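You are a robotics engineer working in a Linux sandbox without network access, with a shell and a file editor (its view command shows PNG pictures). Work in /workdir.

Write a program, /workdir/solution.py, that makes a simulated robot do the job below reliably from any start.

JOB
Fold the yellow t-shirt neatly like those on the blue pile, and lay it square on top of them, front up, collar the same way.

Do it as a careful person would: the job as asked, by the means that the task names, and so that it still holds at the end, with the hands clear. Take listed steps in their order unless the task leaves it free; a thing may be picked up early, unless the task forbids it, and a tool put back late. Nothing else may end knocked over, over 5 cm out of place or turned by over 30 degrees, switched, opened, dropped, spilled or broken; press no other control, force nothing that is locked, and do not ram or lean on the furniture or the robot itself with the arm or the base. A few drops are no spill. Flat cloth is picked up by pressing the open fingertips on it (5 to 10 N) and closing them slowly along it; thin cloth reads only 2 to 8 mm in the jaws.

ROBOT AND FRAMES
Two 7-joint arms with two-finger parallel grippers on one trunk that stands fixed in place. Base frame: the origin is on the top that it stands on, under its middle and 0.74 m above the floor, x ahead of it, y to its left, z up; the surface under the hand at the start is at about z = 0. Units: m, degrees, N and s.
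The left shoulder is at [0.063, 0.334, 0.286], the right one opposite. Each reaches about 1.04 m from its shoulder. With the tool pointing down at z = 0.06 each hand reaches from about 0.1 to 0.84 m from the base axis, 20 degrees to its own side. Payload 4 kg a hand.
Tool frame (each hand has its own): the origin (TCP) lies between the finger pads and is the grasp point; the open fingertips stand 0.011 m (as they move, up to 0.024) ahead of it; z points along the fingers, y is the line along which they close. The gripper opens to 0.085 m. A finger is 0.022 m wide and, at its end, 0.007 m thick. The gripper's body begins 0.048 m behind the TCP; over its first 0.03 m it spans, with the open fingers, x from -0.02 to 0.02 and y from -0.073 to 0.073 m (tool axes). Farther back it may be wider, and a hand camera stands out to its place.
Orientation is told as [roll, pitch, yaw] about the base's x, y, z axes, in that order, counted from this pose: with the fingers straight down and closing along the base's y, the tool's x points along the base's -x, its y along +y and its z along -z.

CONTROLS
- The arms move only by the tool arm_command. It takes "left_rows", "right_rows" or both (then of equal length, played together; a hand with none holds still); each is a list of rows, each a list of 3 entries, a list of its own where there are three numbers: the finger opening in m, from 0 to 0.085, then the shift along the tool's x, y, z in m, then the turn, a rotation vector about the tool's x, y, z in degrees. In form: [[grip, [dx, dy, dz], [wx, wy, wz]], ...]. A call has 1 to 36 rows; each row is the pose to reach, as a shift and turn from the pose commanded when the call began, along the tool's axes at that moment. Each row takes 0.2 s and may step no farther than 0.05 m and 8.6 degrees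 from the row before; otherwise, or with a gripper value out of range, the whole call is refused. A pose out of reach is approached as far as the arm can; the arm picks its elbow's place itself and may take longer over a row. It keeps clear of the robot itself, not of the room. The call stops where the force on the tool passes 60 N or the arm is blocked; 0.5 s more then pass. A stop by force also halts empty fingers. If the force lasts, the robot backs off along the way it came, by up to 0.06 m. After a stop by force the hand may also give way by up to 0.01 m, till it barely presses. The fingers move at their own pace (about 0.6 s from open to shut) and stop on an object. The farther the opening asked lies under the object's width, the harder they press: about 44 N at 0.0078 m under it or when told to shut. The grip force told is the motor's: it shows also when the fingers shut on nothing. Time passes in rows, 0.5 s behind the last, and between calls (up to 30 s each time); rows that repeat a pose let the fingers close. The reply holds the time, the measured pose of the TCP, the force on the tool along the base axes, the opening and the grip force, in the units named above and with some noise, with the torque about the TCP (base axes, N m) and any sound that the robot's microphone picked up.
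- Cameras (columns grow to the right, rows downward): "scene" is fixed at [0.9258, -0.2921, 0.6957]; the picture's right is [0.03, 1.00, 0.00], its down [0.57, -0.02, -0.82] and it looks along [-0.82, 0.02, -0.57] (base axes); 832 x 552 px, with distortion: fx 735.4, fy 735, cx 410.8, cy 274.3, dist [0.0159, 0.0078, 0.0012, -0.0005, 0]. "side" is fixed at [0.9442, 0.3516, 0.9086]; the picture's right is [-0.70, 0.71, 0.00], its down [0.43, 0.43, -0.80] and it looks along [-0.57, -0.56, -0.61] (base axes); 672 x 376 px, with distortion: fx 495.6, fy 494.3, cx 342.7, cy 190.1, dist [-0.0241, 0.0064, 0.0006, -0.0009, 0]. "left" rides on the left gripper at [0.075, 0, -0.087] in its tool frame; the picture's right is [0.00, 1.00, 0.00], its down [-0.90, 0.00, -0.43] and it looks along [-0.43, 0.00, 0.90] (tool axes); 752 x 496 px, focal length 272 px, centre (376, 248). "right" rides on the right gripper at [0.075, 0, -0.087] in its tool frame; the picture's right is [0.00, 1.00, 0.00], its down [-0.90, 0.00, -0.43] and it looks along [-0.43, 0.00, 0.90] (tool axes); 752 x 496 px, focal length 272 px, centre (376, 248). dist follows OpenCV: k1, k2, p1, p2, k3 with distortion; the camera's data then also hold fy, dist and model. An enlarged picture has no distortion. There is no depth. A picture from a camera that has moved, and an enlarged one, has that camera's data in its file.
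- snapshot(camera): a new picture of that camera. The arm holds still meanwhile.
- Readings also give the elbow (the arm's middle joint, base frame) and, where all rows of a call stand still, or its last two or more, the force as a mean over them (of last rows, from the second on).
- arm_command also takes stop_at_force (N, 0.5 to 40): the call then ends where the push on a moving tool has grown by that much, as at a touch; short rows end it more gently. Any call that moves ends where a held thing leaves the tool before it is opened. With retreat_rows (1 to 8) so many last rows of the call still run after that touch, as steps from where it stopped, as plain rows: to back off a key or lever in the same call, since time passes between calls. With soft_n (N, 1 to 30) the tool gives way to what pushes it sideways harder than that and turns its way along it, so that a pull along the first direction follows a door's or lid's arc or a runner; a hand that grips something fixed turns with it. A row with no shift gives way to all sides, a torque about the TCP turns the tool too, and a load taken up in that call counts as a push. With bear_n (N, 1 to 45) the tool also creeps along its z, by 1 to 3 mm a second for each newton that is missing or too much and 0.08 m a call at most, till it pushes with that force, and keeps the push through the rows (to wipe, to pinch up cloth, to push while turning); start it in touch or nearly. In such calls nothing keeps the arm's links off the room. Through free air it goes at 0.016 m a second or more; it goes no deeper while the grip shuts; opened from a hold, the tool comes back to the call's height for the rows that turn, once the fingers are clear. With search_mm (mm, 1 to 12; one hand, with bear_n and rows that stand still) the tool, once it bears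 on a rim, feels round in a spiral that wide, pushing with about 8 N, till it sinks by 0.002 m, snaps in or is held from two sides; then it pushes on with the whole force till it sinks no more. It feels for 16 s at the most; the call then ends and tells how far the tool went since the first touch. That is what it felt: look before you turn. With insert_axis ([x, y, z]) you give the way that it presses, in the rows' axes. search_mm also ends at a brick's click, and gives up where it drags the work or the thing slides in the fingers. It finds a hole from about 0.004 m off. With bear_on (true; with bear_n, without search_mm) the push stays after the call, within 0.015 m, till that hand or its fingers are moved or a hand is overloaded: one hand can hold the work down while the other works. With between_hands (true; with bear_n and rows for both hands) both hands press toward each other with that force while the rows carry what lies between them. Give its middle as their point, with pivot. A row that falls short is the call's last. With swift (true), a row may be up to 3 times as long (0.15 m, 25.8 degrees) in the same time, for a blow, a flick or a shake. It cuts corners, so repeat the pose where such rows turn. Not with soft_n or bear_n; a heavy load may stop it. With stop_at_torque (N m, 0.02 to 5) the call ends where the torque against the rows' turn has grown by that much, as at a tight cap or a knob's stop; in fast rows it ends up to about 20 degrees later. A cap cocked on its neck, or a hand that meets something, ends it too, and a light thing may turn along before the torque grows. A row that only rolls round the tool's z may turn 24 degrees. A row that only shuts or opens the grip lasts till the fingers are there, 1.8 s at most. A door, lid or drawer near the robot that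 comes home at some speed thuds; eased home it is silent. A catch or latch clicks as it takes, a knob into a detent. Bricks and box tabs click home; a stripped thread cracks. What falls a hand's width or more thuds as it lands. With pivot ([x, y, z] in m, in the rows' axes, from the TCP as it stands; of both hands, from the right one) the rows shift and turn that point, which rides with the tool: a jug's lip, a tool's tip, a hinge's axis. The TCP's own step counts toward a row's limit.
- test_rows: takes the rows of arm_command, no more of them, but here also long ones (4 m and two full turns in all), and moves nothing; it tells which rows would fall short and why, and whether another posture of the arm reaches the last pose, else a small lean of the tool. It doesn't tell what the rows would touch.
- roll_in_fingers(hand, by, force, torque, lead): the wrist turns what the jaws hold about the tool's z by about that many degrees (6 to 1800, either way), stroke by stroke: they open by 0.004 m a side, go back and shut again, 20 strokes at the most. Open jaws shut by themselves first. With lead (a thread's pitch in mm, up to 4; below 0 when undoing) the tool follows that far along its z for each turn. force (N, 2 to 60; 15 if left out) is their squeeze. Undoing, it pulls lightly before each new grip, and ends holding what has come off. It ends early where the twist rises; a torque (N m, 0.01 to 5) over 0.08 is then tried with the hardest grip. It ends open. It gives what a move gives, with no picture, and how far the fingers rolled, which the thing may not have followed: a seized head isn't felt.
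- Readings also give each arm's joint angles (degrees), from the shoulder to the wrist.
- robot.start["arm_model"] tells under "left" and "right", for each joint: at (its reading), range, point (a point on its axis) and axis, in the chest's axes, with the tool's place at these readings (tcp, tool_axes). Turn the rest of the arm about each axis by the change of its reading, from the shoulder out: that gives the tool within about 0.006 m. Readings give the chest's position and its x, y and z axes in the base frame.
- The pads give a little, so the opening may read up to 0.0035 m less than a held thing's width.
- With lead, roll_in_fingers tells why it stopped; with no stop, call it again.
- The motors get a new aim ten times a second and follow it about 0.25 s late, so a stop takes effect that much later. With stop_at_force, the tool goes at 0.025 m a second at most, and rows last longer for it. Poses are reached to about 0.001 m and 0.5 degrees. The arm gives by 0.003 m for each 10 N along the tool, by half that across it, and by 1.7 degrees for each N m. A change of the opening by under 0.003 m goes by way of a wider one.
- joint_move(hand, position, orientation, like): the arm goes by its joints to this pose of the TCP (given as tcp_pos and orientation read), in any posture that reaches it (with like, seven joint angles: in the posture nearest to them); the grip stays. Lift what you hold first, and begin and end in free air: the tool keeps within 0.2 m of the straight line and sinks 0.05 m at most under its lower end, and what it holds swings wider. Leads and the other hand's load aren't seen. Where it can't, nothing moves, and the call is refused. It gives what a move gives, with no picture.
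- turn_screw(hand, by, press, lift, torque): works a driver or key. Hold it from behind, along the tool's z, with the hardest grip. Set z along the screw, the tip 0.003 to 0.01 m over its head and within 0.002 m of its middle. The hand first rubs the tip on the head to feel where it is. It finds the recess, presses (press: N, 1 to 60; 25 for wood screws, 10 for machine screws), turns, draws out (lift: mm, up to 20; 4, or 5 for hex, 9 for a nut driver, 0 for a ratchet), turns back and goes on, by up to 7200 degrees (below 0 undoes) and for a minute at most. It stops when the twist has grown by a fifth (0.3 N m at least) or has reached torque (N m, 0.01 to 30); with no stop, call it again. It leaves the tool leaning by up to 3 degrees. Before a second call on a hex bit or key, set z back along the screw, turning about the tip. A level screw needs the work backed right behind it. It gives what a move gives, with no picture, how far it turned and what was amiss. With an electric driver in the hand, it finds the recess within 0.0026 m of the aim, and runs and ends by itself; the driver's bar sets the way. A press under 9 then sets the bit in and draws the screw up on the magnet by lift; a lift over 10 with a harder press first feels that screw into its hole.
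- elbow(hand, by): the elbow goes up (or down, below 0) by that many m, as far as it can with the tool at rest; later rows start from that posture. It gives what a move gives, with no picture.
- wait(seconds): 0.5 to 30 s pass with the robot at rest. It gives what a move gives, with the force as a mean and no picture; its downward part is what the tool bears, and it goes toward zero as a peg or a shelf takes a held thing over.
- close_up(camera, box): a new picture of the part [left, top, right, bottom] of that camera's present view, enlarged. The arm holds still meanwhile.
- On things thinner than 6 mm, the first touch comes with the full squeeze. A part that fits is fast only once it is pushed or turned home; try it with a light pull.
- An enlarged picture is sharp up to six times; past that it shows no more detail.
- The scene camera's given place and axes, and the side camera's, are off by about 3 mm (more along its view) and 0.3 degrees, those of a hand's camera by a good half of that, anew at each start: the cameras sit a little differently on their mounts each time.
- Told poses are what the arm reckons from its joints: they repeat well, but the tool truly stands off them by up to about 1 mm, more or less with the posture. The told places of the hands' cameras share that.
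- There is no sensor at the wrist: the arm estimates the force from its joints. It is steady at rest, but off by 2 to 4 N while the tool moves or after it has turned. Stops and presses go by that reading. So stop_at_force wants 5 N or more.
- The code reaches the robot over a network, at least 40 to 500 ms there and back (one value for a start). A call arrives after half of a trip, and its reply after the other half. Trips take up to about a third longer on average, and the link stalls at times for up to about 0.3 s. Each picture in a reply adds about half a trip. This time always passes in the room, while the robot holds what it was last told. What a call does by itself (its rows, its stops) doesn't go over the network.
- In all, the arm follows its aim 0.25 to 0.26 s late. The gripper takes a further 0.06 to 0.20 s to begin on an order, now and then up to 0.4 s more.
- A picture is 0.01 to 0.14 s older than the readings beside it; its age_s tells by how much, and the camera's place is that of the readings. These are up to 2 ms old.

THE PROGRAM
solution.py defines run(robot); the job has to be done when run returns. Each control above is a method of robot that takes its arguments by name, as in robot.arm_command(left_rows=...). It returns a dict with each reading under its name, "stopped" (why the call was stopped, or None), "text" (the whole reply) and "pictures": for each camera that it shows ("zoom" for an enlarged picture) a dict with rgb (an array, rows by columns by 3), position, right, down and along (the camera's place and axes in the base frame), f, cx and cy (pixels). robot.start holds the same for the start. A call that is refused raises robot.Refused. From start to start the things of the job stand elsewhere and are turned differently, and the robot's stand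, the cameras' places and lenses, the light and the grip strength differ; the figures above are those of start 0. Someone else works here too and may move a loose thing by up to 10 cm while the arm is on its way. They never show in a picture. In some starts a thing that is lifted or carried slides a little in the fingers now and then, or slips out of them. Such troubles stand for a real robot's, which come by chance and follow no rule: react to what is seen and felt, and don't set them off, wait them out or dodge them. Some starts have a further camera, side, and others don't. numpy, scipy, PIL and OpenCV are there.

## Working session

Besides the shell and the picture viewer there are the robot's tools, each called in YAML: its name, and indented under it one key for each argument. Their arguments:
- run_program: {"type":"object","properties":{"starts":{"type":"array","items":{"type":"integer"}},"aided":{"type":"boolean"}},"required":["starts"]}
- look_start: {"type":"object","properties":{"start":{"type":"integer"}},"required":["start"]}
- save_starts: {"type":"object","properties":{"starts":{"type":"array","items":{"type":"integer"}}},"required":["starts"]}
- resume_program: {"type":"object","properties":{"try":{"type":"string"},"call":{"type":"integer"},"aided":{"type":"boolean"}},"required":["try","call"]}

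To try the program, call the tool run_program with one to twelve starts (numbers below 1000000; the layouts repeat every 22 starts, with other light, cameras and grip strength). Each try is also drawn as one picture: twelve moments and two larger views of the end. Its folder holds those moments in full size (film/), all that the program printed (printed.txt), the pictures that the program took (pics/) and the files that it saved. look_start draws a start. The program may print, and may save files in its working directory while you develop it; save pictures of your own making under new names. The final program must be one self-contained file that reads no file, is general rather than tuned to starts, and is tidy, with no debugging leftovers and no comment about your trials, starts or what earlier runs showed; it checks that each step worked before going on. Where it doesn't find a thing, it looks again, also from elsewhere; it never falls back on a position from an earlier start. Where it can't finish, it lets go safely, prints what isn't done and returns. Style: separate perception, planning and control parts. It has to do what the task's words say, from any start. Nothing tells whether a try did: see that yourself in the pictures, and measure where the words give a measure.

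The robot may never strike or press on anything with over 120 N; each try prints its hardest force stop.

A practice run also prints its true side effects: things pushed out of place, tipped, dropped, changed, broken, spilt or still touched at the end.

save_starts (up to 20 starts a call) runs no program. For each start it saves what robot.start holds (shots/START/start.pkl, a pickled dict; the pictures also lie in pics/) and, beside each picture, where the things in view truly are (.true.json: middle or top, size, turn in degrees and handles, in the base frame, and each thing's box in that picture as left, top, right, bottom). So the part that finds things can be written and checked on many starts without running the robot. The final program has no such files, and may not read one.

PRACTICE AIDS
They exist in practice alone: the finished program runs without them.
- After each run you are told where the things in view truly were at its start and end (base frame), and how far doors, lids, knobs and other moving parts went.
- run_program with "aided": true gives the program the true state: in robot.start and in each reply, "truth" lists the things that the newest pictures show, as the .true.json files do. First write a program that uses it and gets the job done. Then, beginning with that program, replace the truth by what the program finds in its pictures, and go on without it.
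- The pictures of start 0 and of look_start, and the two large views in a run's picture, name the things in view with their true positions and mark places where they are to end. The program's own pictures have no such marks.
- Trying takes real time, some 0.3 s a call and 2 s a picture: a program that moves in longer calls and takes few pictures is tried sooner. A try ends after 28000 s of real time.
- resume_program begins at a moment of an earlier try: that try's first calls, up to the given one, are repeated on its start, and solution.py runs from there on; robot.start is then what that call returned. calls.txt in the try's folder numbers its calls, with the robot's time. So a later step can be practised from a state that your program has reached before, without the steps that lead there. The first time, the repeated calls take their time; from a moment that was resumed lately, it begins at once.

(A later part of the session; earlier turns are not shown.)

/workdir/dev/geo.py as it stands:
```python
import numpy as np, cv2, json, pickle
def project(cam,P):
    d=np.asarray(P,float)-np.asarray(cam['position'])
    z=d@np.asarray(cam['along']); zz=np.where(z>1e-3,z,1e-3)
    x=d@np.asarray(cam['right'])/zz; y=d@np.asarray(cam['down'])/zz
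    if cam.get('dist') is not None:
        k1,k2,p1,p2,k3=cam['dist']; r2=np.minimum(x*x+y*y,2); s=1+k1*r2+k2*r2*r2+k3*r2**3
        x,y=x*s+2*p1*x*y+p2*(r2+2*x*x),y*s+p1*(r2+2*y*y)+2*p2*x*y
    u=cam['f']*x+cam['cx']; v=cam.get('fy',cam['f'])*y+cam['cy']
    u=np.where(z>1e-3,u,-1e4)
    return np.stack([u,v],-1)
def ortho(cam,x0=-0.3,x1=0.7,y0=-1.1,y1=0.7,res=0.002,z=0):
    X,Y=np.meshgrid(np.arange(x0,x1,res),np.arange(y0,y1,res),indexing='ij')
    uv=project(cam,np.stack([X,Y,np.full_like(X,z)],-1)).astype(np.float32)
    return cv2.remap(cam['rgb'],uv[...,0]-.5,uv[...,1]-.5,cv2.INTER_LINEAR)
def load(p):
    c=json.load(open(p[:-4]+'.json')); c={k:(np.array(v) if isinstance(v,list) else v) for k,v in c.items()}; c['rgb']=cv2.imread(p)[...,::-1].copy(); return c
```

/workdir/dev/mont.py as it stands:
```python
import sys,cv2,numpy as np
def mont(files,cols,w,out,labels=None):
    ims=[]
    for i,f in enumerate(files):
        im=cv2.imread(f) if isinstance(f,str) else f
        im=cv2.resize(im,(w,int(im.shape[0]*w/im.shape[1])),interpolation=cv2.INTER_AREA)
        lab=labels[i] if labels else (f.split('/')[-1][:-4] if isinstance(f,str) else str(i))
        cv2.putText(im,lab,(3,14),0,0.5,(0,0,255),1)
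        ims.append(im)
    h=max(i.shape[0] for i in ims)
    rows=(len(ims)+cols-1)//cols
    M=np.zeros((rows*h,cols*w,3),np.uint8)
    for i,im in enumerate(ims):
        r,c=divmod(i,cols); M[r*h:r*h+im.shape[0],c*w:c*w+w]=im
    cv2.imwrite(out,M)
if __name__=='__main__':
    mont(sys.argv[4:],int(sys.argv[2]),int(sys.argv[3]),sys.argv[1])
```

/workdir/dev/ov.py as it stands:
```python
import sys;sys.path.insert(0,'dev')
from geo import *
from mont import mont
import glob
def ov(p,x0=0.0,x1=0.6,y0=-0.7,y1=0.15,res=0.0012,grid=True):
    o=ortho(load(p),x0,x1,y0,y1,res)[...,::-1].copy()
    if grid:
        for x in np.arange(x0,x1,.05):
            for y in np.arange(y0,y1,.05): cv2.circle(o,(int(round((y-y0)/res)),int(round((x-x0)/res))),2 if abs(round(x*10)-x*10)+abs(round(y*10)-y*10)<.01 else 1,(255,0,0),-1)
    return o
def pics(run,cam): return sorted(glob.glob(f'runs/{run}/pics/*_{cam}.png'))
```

View /workdir/start0/pics/000_scene.png

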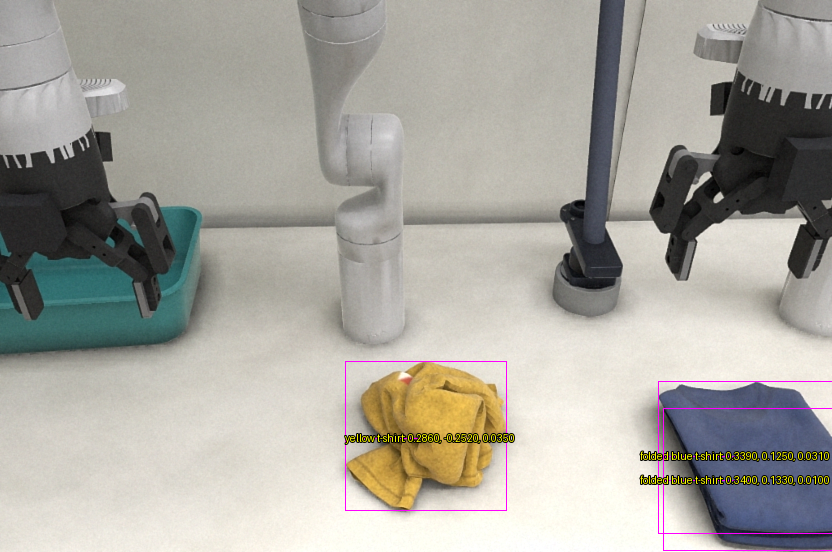

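```bash
cd /workdir; python3 - <<'E'
import sys; sys.path.insert(0,'dev')
from mont import mont
import glob
fs=[]
for s in (0,2,3,7):
    fs+= [sorted(glob.glob(f'runs/005_start{s}/pics/*_scene.png'))[-2],sorted(glob.glob(f'runs/005_start{s}/pics/*_scene.png'))[-1], sorted(glob.glob(f'runs/005_start{s}/film/*.png'))[-1]]
mont(fs,3,620,'dev/m.png')
E
```

```text
(no output)
```

View /workdir/dev/m.png

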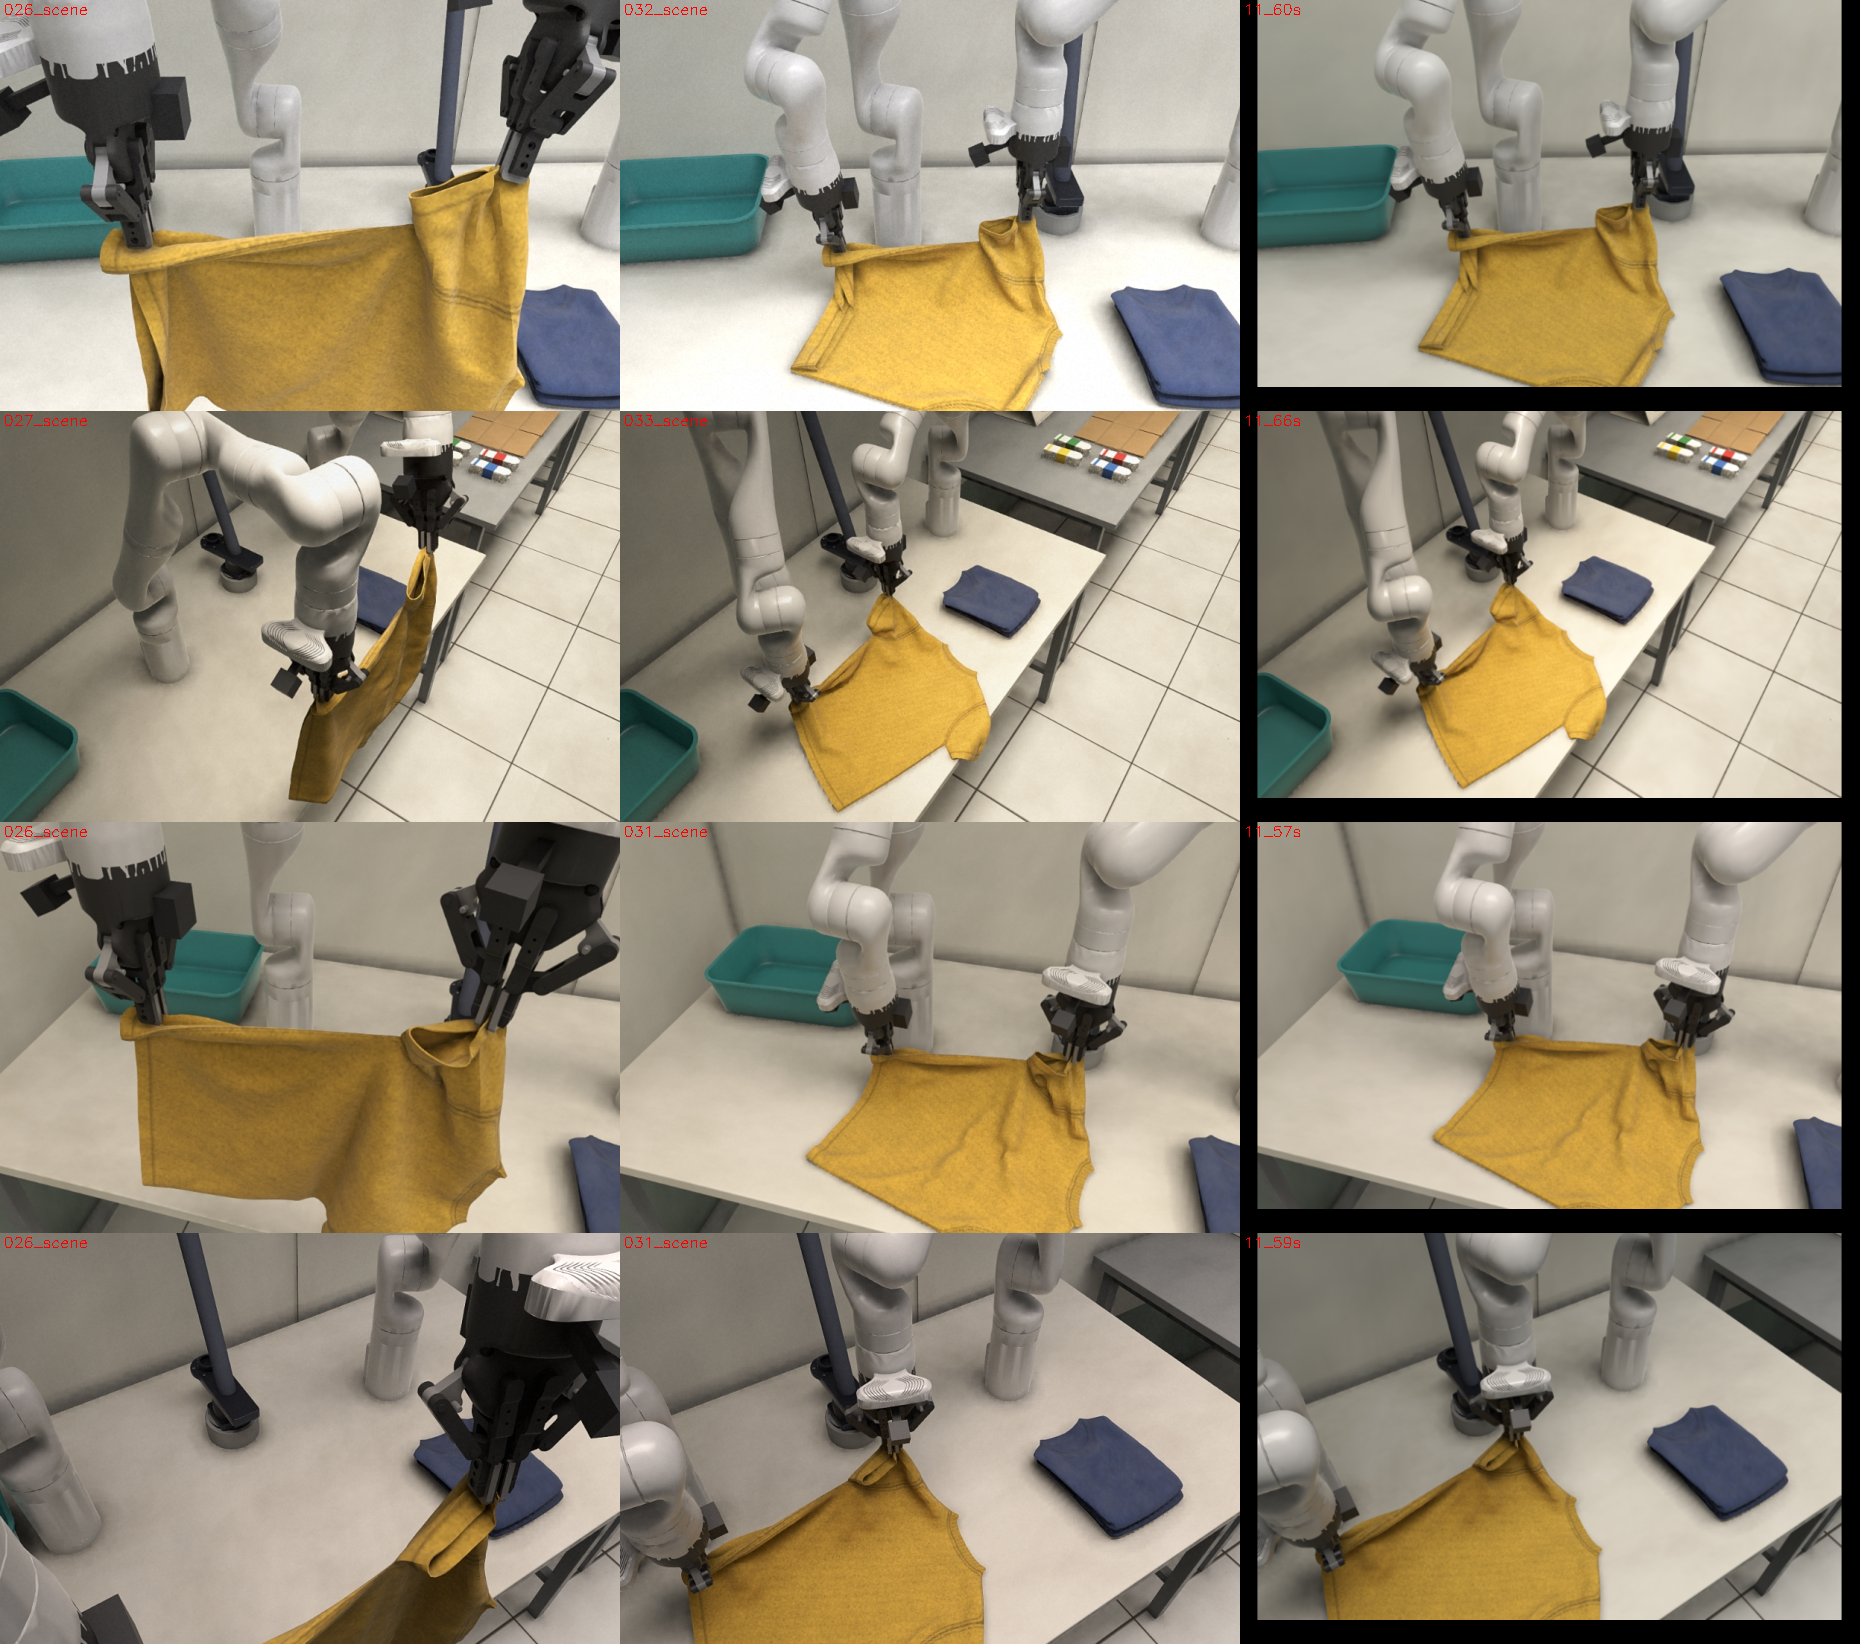

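```bash
cd /workdir; python3 - <<'E'
import sys; sys.path.insert(0,'dev')
from ov import *
ims=[];lab=[]
for s in (0,2,3,7,11,12,13,20):
    p=pics(f'005_start{s}','left')[2]
    ims.append(ov(p,0.1,0.55,-0.45,0.2,0.0014)); lab.append(f'{s} '+p[-12:])
mont(ims,4,464,'dev/m.png',lab)
ims=[];lab=[]
for s in (0,2,3,7):
    p=pics(f'005_start{s}','right')
    ims+= [ov(p[2],0.05,0.6,-0.65,0.15,0.0014),ov(p[3],0.05,0.6,-0.65,0.15,0.0014),ov(pics(f'005_start{s}','left')[-1],0.05,0.6,-0.65,0.15,0.0014)]; lab+=[f'{s}']*3
mont(ims,3,500,'dev/m2.png',lab)
E
```

```text
(no output)
```

View /workdir/dev/m.png

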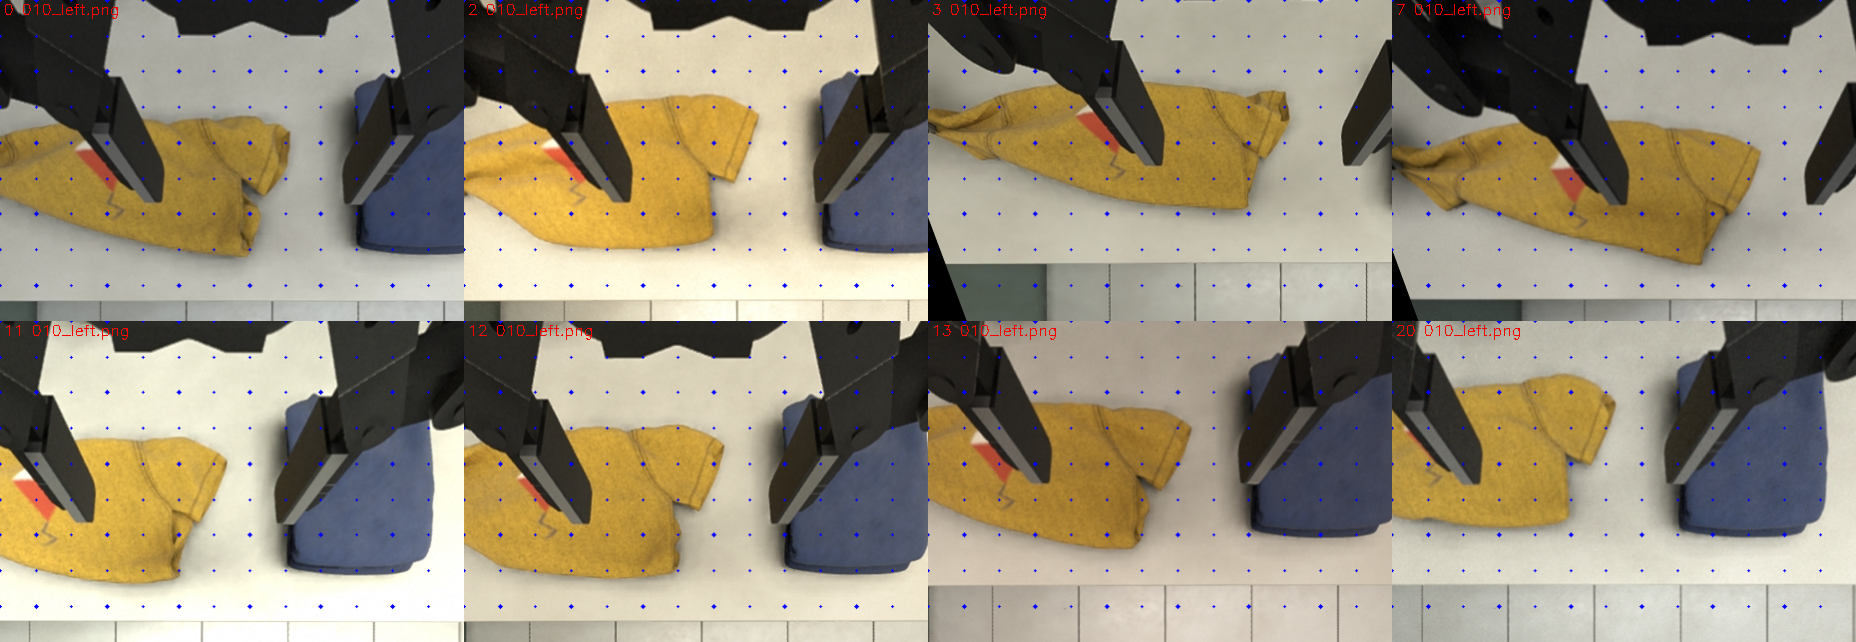

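View /workdir/dev/m2.png

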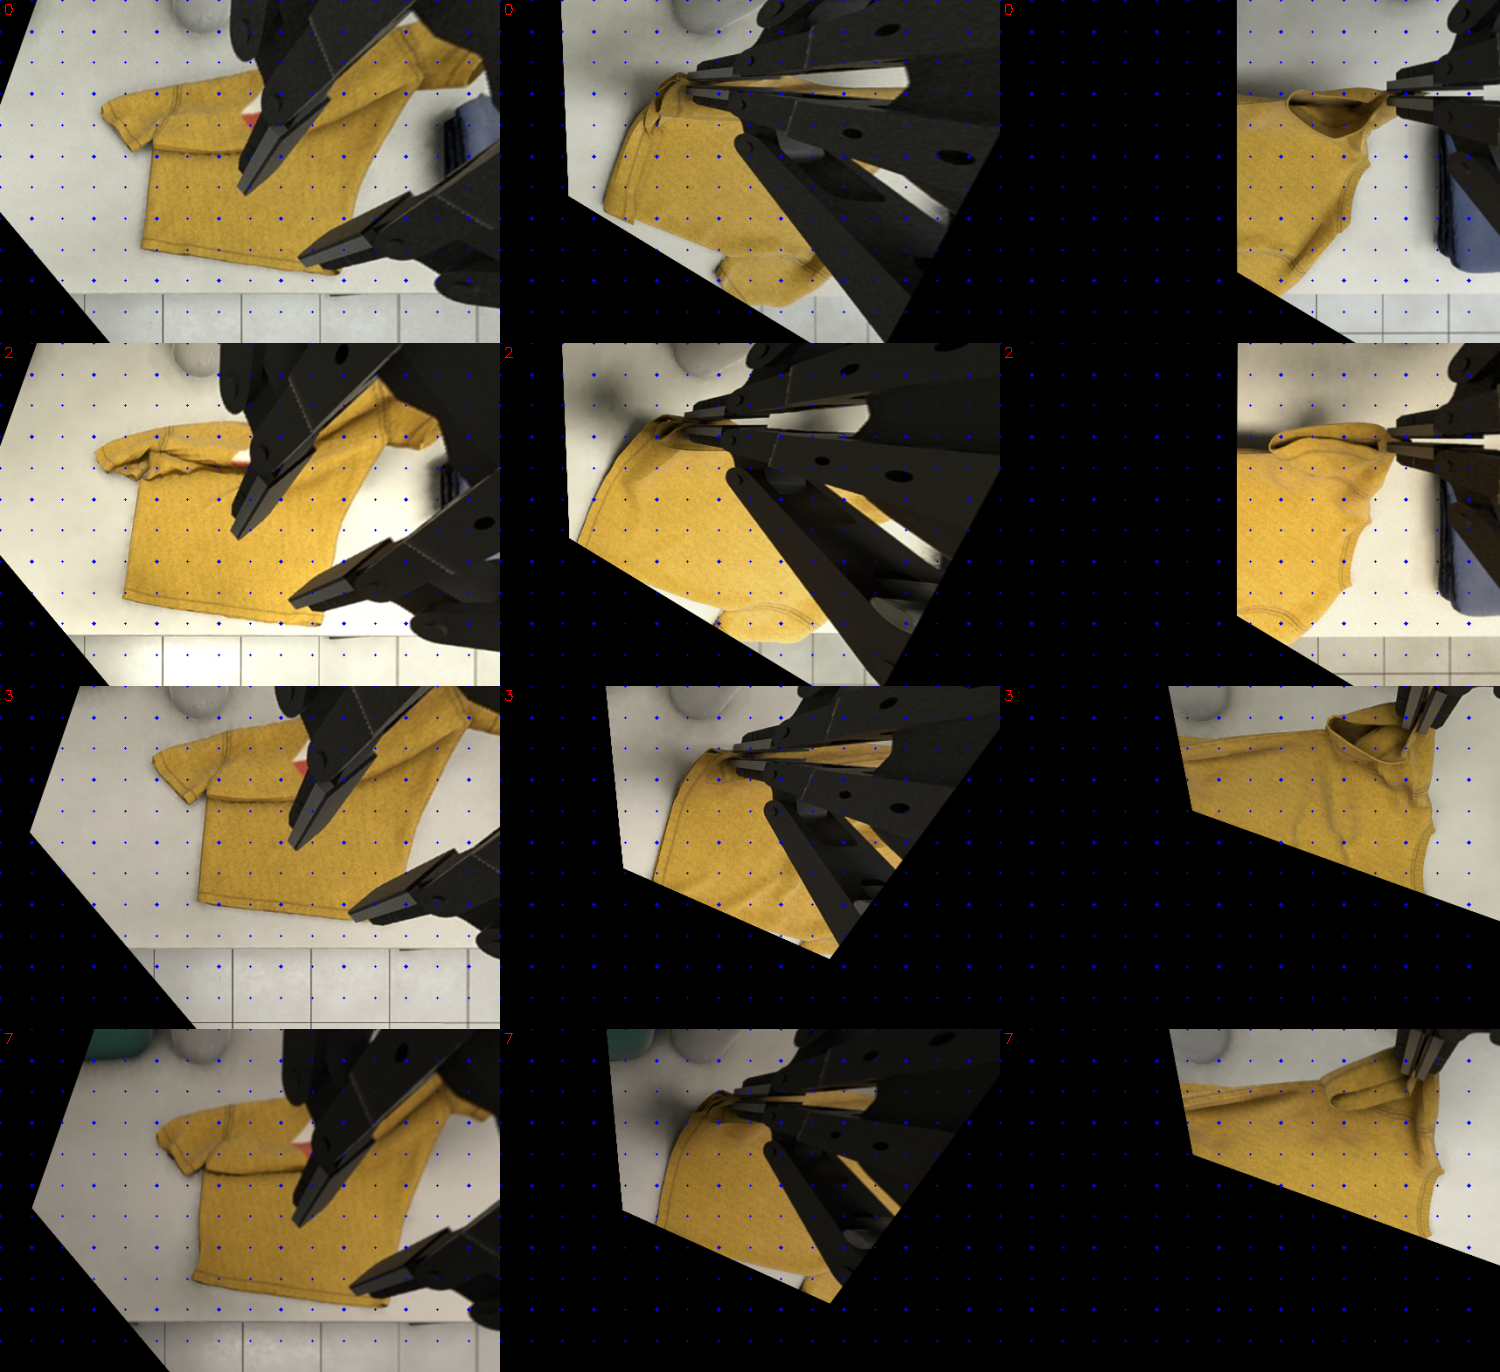

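```bash
cd /workdir; for s in 0 2 3 7; do grep -A4 -E "^\[(hang3|lay3)" runs/005_start$s/printed.txt | cut -c1-230 | grep -v NOTE; done; python3 - <<'E'
import sys; sys.path.insert(0,'dev')
from ov import *
mont([pics('005_start2','right')[3],pics('005_start2','left')[-1],pics('005_start7','right')[3],pics('005_start7','right')[1]],2,752,'dev/m.png')
E
```

```text
[hang3] t=54.3 wall=966
    l [ 0.5485 -0.115   0.4802] yaw 90 [ 18. -16.] F [-0.9, -1.5, 2.3] gap 0.0024 44.0 q [ 37  38 -20  27  16  92  43] err 0.0005
    r [ 0.5488 -0.4252  0.4199] yaw 90 [0. 0.] F [1.6, 2.6, 0.6] gap 0.004 10.6 q [ -8  27   7  51  -3 102 -77] err 0.0003
    truth {'top_z': 0.469, 'own_corners': [[0.586, -0.466, 0.146], [0.575, -0.453, 0.387], [0.556, -0.125, 0.457], [0.521, -0.215, -0.001]], 'lies_open': 0.16, 'neck': [0.59, -0.089, 0.207]}
[lay3] t=59.1 wall=1040
    l [ 0.2009 -0.115   0.1793] yaw 90 [0. 0.] F [-0.4, -2.3, 0.5] gap 0.0024 43.6 q [ 58  31 -22  93  13  59   6] err 0.0011
    r [ 0.2006 -0.4253  0.1205] yaw 90 [-9.  6.] F [1.2, 2.0, 2.0] gap 0.004 9.8 q [-24  10  12 141  -3  40 -52] err 0.0008
    truth {'top_z': 0.168, 'own_corners': [[0.382, -0.449, 0.024], [0.222, -0.449, 0.081], [0.201, -0.118, 0.154], [0.538, -0.248, -0.024]], 'lies_open': 0.68, 'neck': [0.358, -0.085, 0.007]}
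[hang3] t=59.2 wall=886
    l [ 0.5487 -0.115   0.4794] yaw 90 [ 18. -16.] F [2.0, 1.3, -1.2] gap 0.0021 42.0 q [ 37  38 -19  27  15  92  44] err 0.0007
    r [ 0.5489 -0.4247  0.4203] yaw 90 [0. 0.] F [1.3, -2.1, -0.2] gap 0.0035 42.0 q [ -4  27  14  51  -6 103 -75] err 0.0004
    truth {'top_z': 0.471, 'own_corners': [[0.516, -0.477, 0.133], [0.56, -0.459, 0.401], [0.556, -0.121, 0.458], [0.522, -0.215, -0.013]], 'lies_open': 0.14, 'neck': [0.564, -0.087, 0.202]}
[lay3] t=63.8 wall=928
    l [ 0.1992 -0.115   0.1805] yaw 90 [0. 0.] F [0.5, -2.6, -2.0] gap 0.0021 41.3 q [ 58  30 -23  93  14  59   5] err 0.0009
    r [ 0.1993 -0.4243  0.1203] yaw 90 [-9.  6.] F [0.4, -2.3, 0.2] gap 0.0035 41.8 q [-19  10  18 141  -4  40 -49] err 0.0010
    truth {'top_z': 0.169, 'own_corners': [[0.388, -0.535, 0.002], [0.21, -0.456, 0.096], [0.2, -0.115, 0.157], [0.536, -0.243, -0.049]], 'lies_open': 0.78, 'neck': [0.379, -0.083, 0.002]}
[hang3] t=51.5 wall=942
    l [ 0.4991 -0.0198  0.4797] yaw 160 [ 8. -6.] F [6.4, -4.5, -4.2] gap 0.0031 30.4 q [ 38  33  -3  30   2 107 -19] err 0.0004
    r [ 0.4995 -0.33    0.4206] yaw 90 [0. 0.] F [1.0, -1.6, -1.3] gap 0.0037 6.9 q [ 13  18  20  65  -6  98 -85] err 0.0008
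    truth {'top_z': 0.471, 'own_corners': [[0.522, -0.386, 0.131], [0.524, -0.355, 0.385], [0.503, -0.022, 0.455], [0.498, -0.119, 0.005]], 'lies_open': 0.13, 'neck': [0.504, 0.02, 0.214]}
[lay3] t=56.1 wall=987
    l [ 0.1997 -0.02    0.1798] yaw 160 [0. 0.] F [6.8, -5.2, -4.0] gap 0.0031 30.0 q [ 60  19 -10 110   4  51 -52] err 0.0004
    r [ 0.2019 -0.3298  0.1204] yaw 90 [-18.  -0.] F [0.0, -0.2, -2.5] gap 0.0037 6.5 q [ 15  13  17 141  -4  44 -84] err 0.0020
    truth {'top_z': 0.17, 'own_corners': [[0.382, -0.413, 0.01], [0.214, -0.353, 0.08], [0.2, -0.02, 0.154], [0.477, -0.106, -0.071]], 'lies_open': 0.72, 'neck': [0.33, 0.026, 0.002]}
[hang3] t=53.3 wall=934
    l [ 0.5486 -0.0197  0.4802] yaw 160 [13. -9.] F [3.0, 2.2, 3.7] gap 0.0028 39.1 q [ 33  35 -10  27   7 102 -18] err 0.0005
    r [ 0.5487 -0.3302  0.42  ] yaw 90 [0. 0.] F [-1.2, 0.4, 0.4] gap 0.0028 38.5 q [ 10  26  20  54  -9 102 -84] err 0.0004
    truth {'top_z': 0.47, 'own_corners': [[0.542, -0.398, 0.14], [0.566, -0.357, 0.387], [0.555, -0.023, 0.456], [0.507, -0.101, 0.004]], 'lies_open': 0.14, 'neck': [0.572, 0.015, 0.222]}
[lay3] t=57.9 wall=985
    l [ 0.2008 -0.02    0.1804] yaw 160 [0. 0.] F [1.6, 3.9, 4.2] gap 0.0028 38.7 q [ 56  19 -16 110   7  52 -55] err 0.0009
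    r [ 0.1994 -0.3299  0.12  ] yaw 90 [-17.  -0.] F [-0.8, -0.5, 3.1] gap 0.0028 38.5 q [ 15  13  19 141  -4  44 -83] err 0.0006
    truth {'top_z': 0.17, 'own_corners': [[0.388, -0.408, 0.01], [0.208, -0.357, 0.084], [0.202, -0.02, 0.155], [0.54, -0.095, -0.008]], 'lies_open': 0.76, 'neck': [0.323, 0.039, 0.002]}
```

View /workdir/dev/m.png

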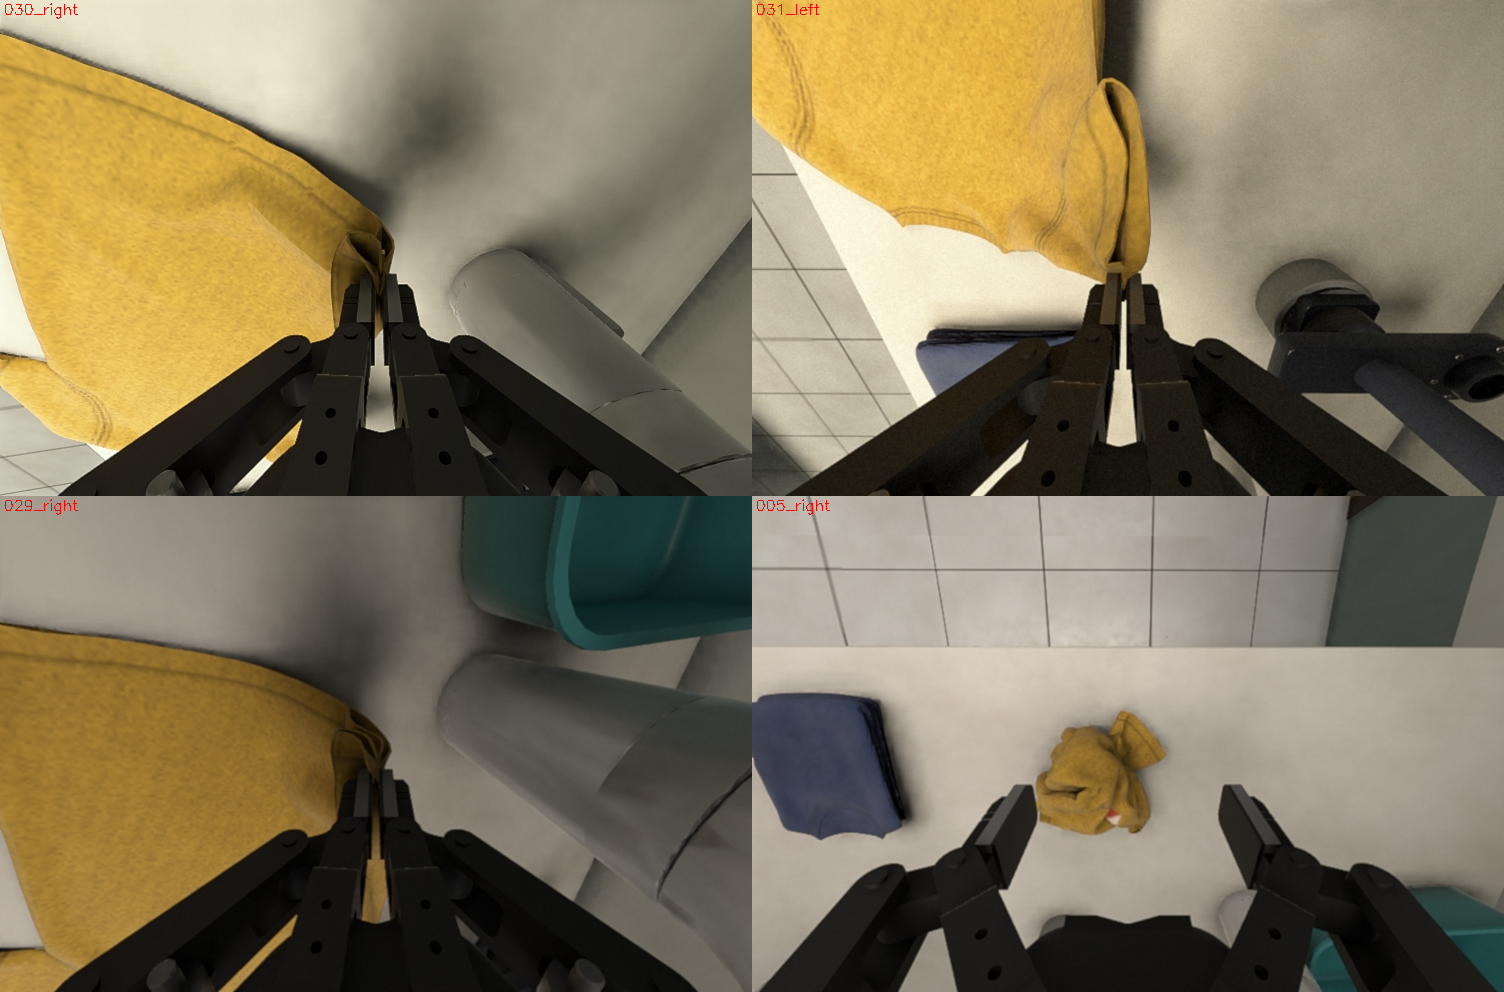

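```bash
cd /workdir; python3 - <<'E'
import pickle,numpy as np
for n in range(22):
    s=pickle.load(open(f'shots/{n}/start.pkl','rb'))
    print(n,s['left_tcp_pos'],s['left_orientation'],s['right_tcp_pos'],s['right_orientation'],s['chest position'])
E
grep -h NOTE runs/*/printed.txt | cut -c1-330 | sed 's/[0-9.-]\+/N/g' | sort | uniq -c | sort -rn | head -20
```

```text
0 [0.4597, -0.0285, 0.3761] [-0.1, -0.1, 0.1] [0.4386, -0.5413, 0.3344] [0.0, 0.0, 0.0] [-0.0002, -0.0001, 0.286]
1 [0.456, -0.0588, 0.3762] [0.0, 0.0, 0.2] [0.4636, -0.5162, 0.3224] [0.0, 0.0, 0.1] [0.0001, -0.0002, 0.2856]
2 [0.4569, -0.0538, 0.3723] [-0.1, 0.0, 0.0] [0.3817, -0.4673, 0.312] [0.0, 0.0, 0.0] [-0.0001, -0.0, 0.2858]
3 [0.4572, 0.0526, 0.3608] [-0.1, 0.0, 0.1] [0.4724, -0.4895, 0.2864] [0.0, 0.0, 0.0] [-0.0001, 0.0, 0.2859]
4 [0.3699, -0.0689, 0.3591] [0.0, 0.0, 0.0] [0.417, -0.5176, 0.3011] [0.0, 0.0, 0.2] [0.0, -0.0, 0.2857]
5 [0.5419, 0.039, 0.3006] [0.0, 0.0, 0.0] [0.4311, -0.4555, 0.3663] [-0.1, -0.1, 0.0] [0.0001, -0.0001, 0.2859]
6 [0.4523, -0.0819, 0.3256] [-0.1, 0.0, 0.0] [0.3821, -0.4971, 0.3593] [0.0, 0.0, 0.0] [0.0001, -0.0002, 0.2857]
7 [0.4397, 0.1347, 0.3187] [0.0, 0.0, 0.0] [0.3783, -0.2613, 0.346] [0.0, 0.0, 0.0] [-0.0003, -0.0001, 0.286]
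8 [0.4446, 0.118, 0.2977] [0.1, 0.0, 0.0] [0.4475, -0.3094, 0.3182] [0.0, -0.1, -0.1] [0.0, 0.0, 0.2858]
9 [0.4594, 0.022, 0.3758] [0.0, 0.0, 0.0] [0.3669, -0.2779, 0.3597] [0.0, -0.1, 0.0] [-0.0, -0.0001, 0.2857]
10 [0.4592, -0.0036, 0.3759] [0.0, 0.0, 0.0] [0.4137, -0.573, 0.3183] [0.0, 0.0, 0.1] [-0.0001, -0.0001, 0.2857]
11 [0.4569, -0.0529, 0.3662] [0.0, -0.1, 0.0] [0.3418, -0.526, 0.3575] [0.1, -0.2, 0.1] [-0.0001, 0.0002, 0.2857]
12 [0.4581, -0.0419, 0.3759] [0.0, 0.0, 0.0] [0.392, -0.4894, 0.3235] [0.0, 0.0, 0.0] [0.0, -0.0001, 0.2858]
13 [0.4569, -0.0519, 0.3759] [0.0, 0.0, 0.1] [0.4093, -0.5239, 0.3102] [0.0, 0.0, 0.1] [0.0002, -0.0001, 0.2858]
14 [0.4583, -0.0401, 0.37] [0.0, -0.2, -0.1] [0.4865, -0.5642, 0.2776] [0.0, 0.0, 0.0] [-0.0002, -0.0, 0.2859]
15 [0.4568, -0.0503, 0.3759] [0.0, 0.0, 0.0] [0.4295, -0.618, 0.3169] [-0.1, 0.0, 0.0] [0.0001, 0.0, 0.2857]
16 [0.4596, -0.015, 0.3756] [0.0, 0.0, 0.0] [0.3995, -0.4828, 0.3083] [0.1, 0.1, 0.0] [0.0002, -0.0, 0.2858]
17 [0.5411, -0.0492, 0.3055] [0.0, 0.0, 0.0] [0.4506, -0.5107, 0.2755] [0.0, 0.0, 0.0] [0.0, -0.0003, 0.2858]
18 [0.5434, -0.0089, 0.2878] [0.0, 0.0, 0.0] [0.3538, -0.2937, 0.3489] [0.0, 0.0, 0.0] [0.0001, 0.0001, 0.2859]
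19 [0.4576, -0.042, 0.3754] [0.0, 0.1, -0.1] [0.4822, -0.5676, 0.2816] [0.0, 0.0, 0.0] [0.0, -0.0, 0.2856]
20 [0.3692, -0.0702, 0.3566] [0.0, 0.0, 0.0] [0.4157, -0.478, 0.2942] [0.0, 0.0, 0.0] [-0.0002, 0.0, 0.2858]
21 [0.4567, -0.0549, 0.376] [0.0, 0.0, 0.1] [0.4223, -0.4831, 0.2692] [0.0, 0.0, 0.0] [0.0, 0.0001, 0.2859]
```

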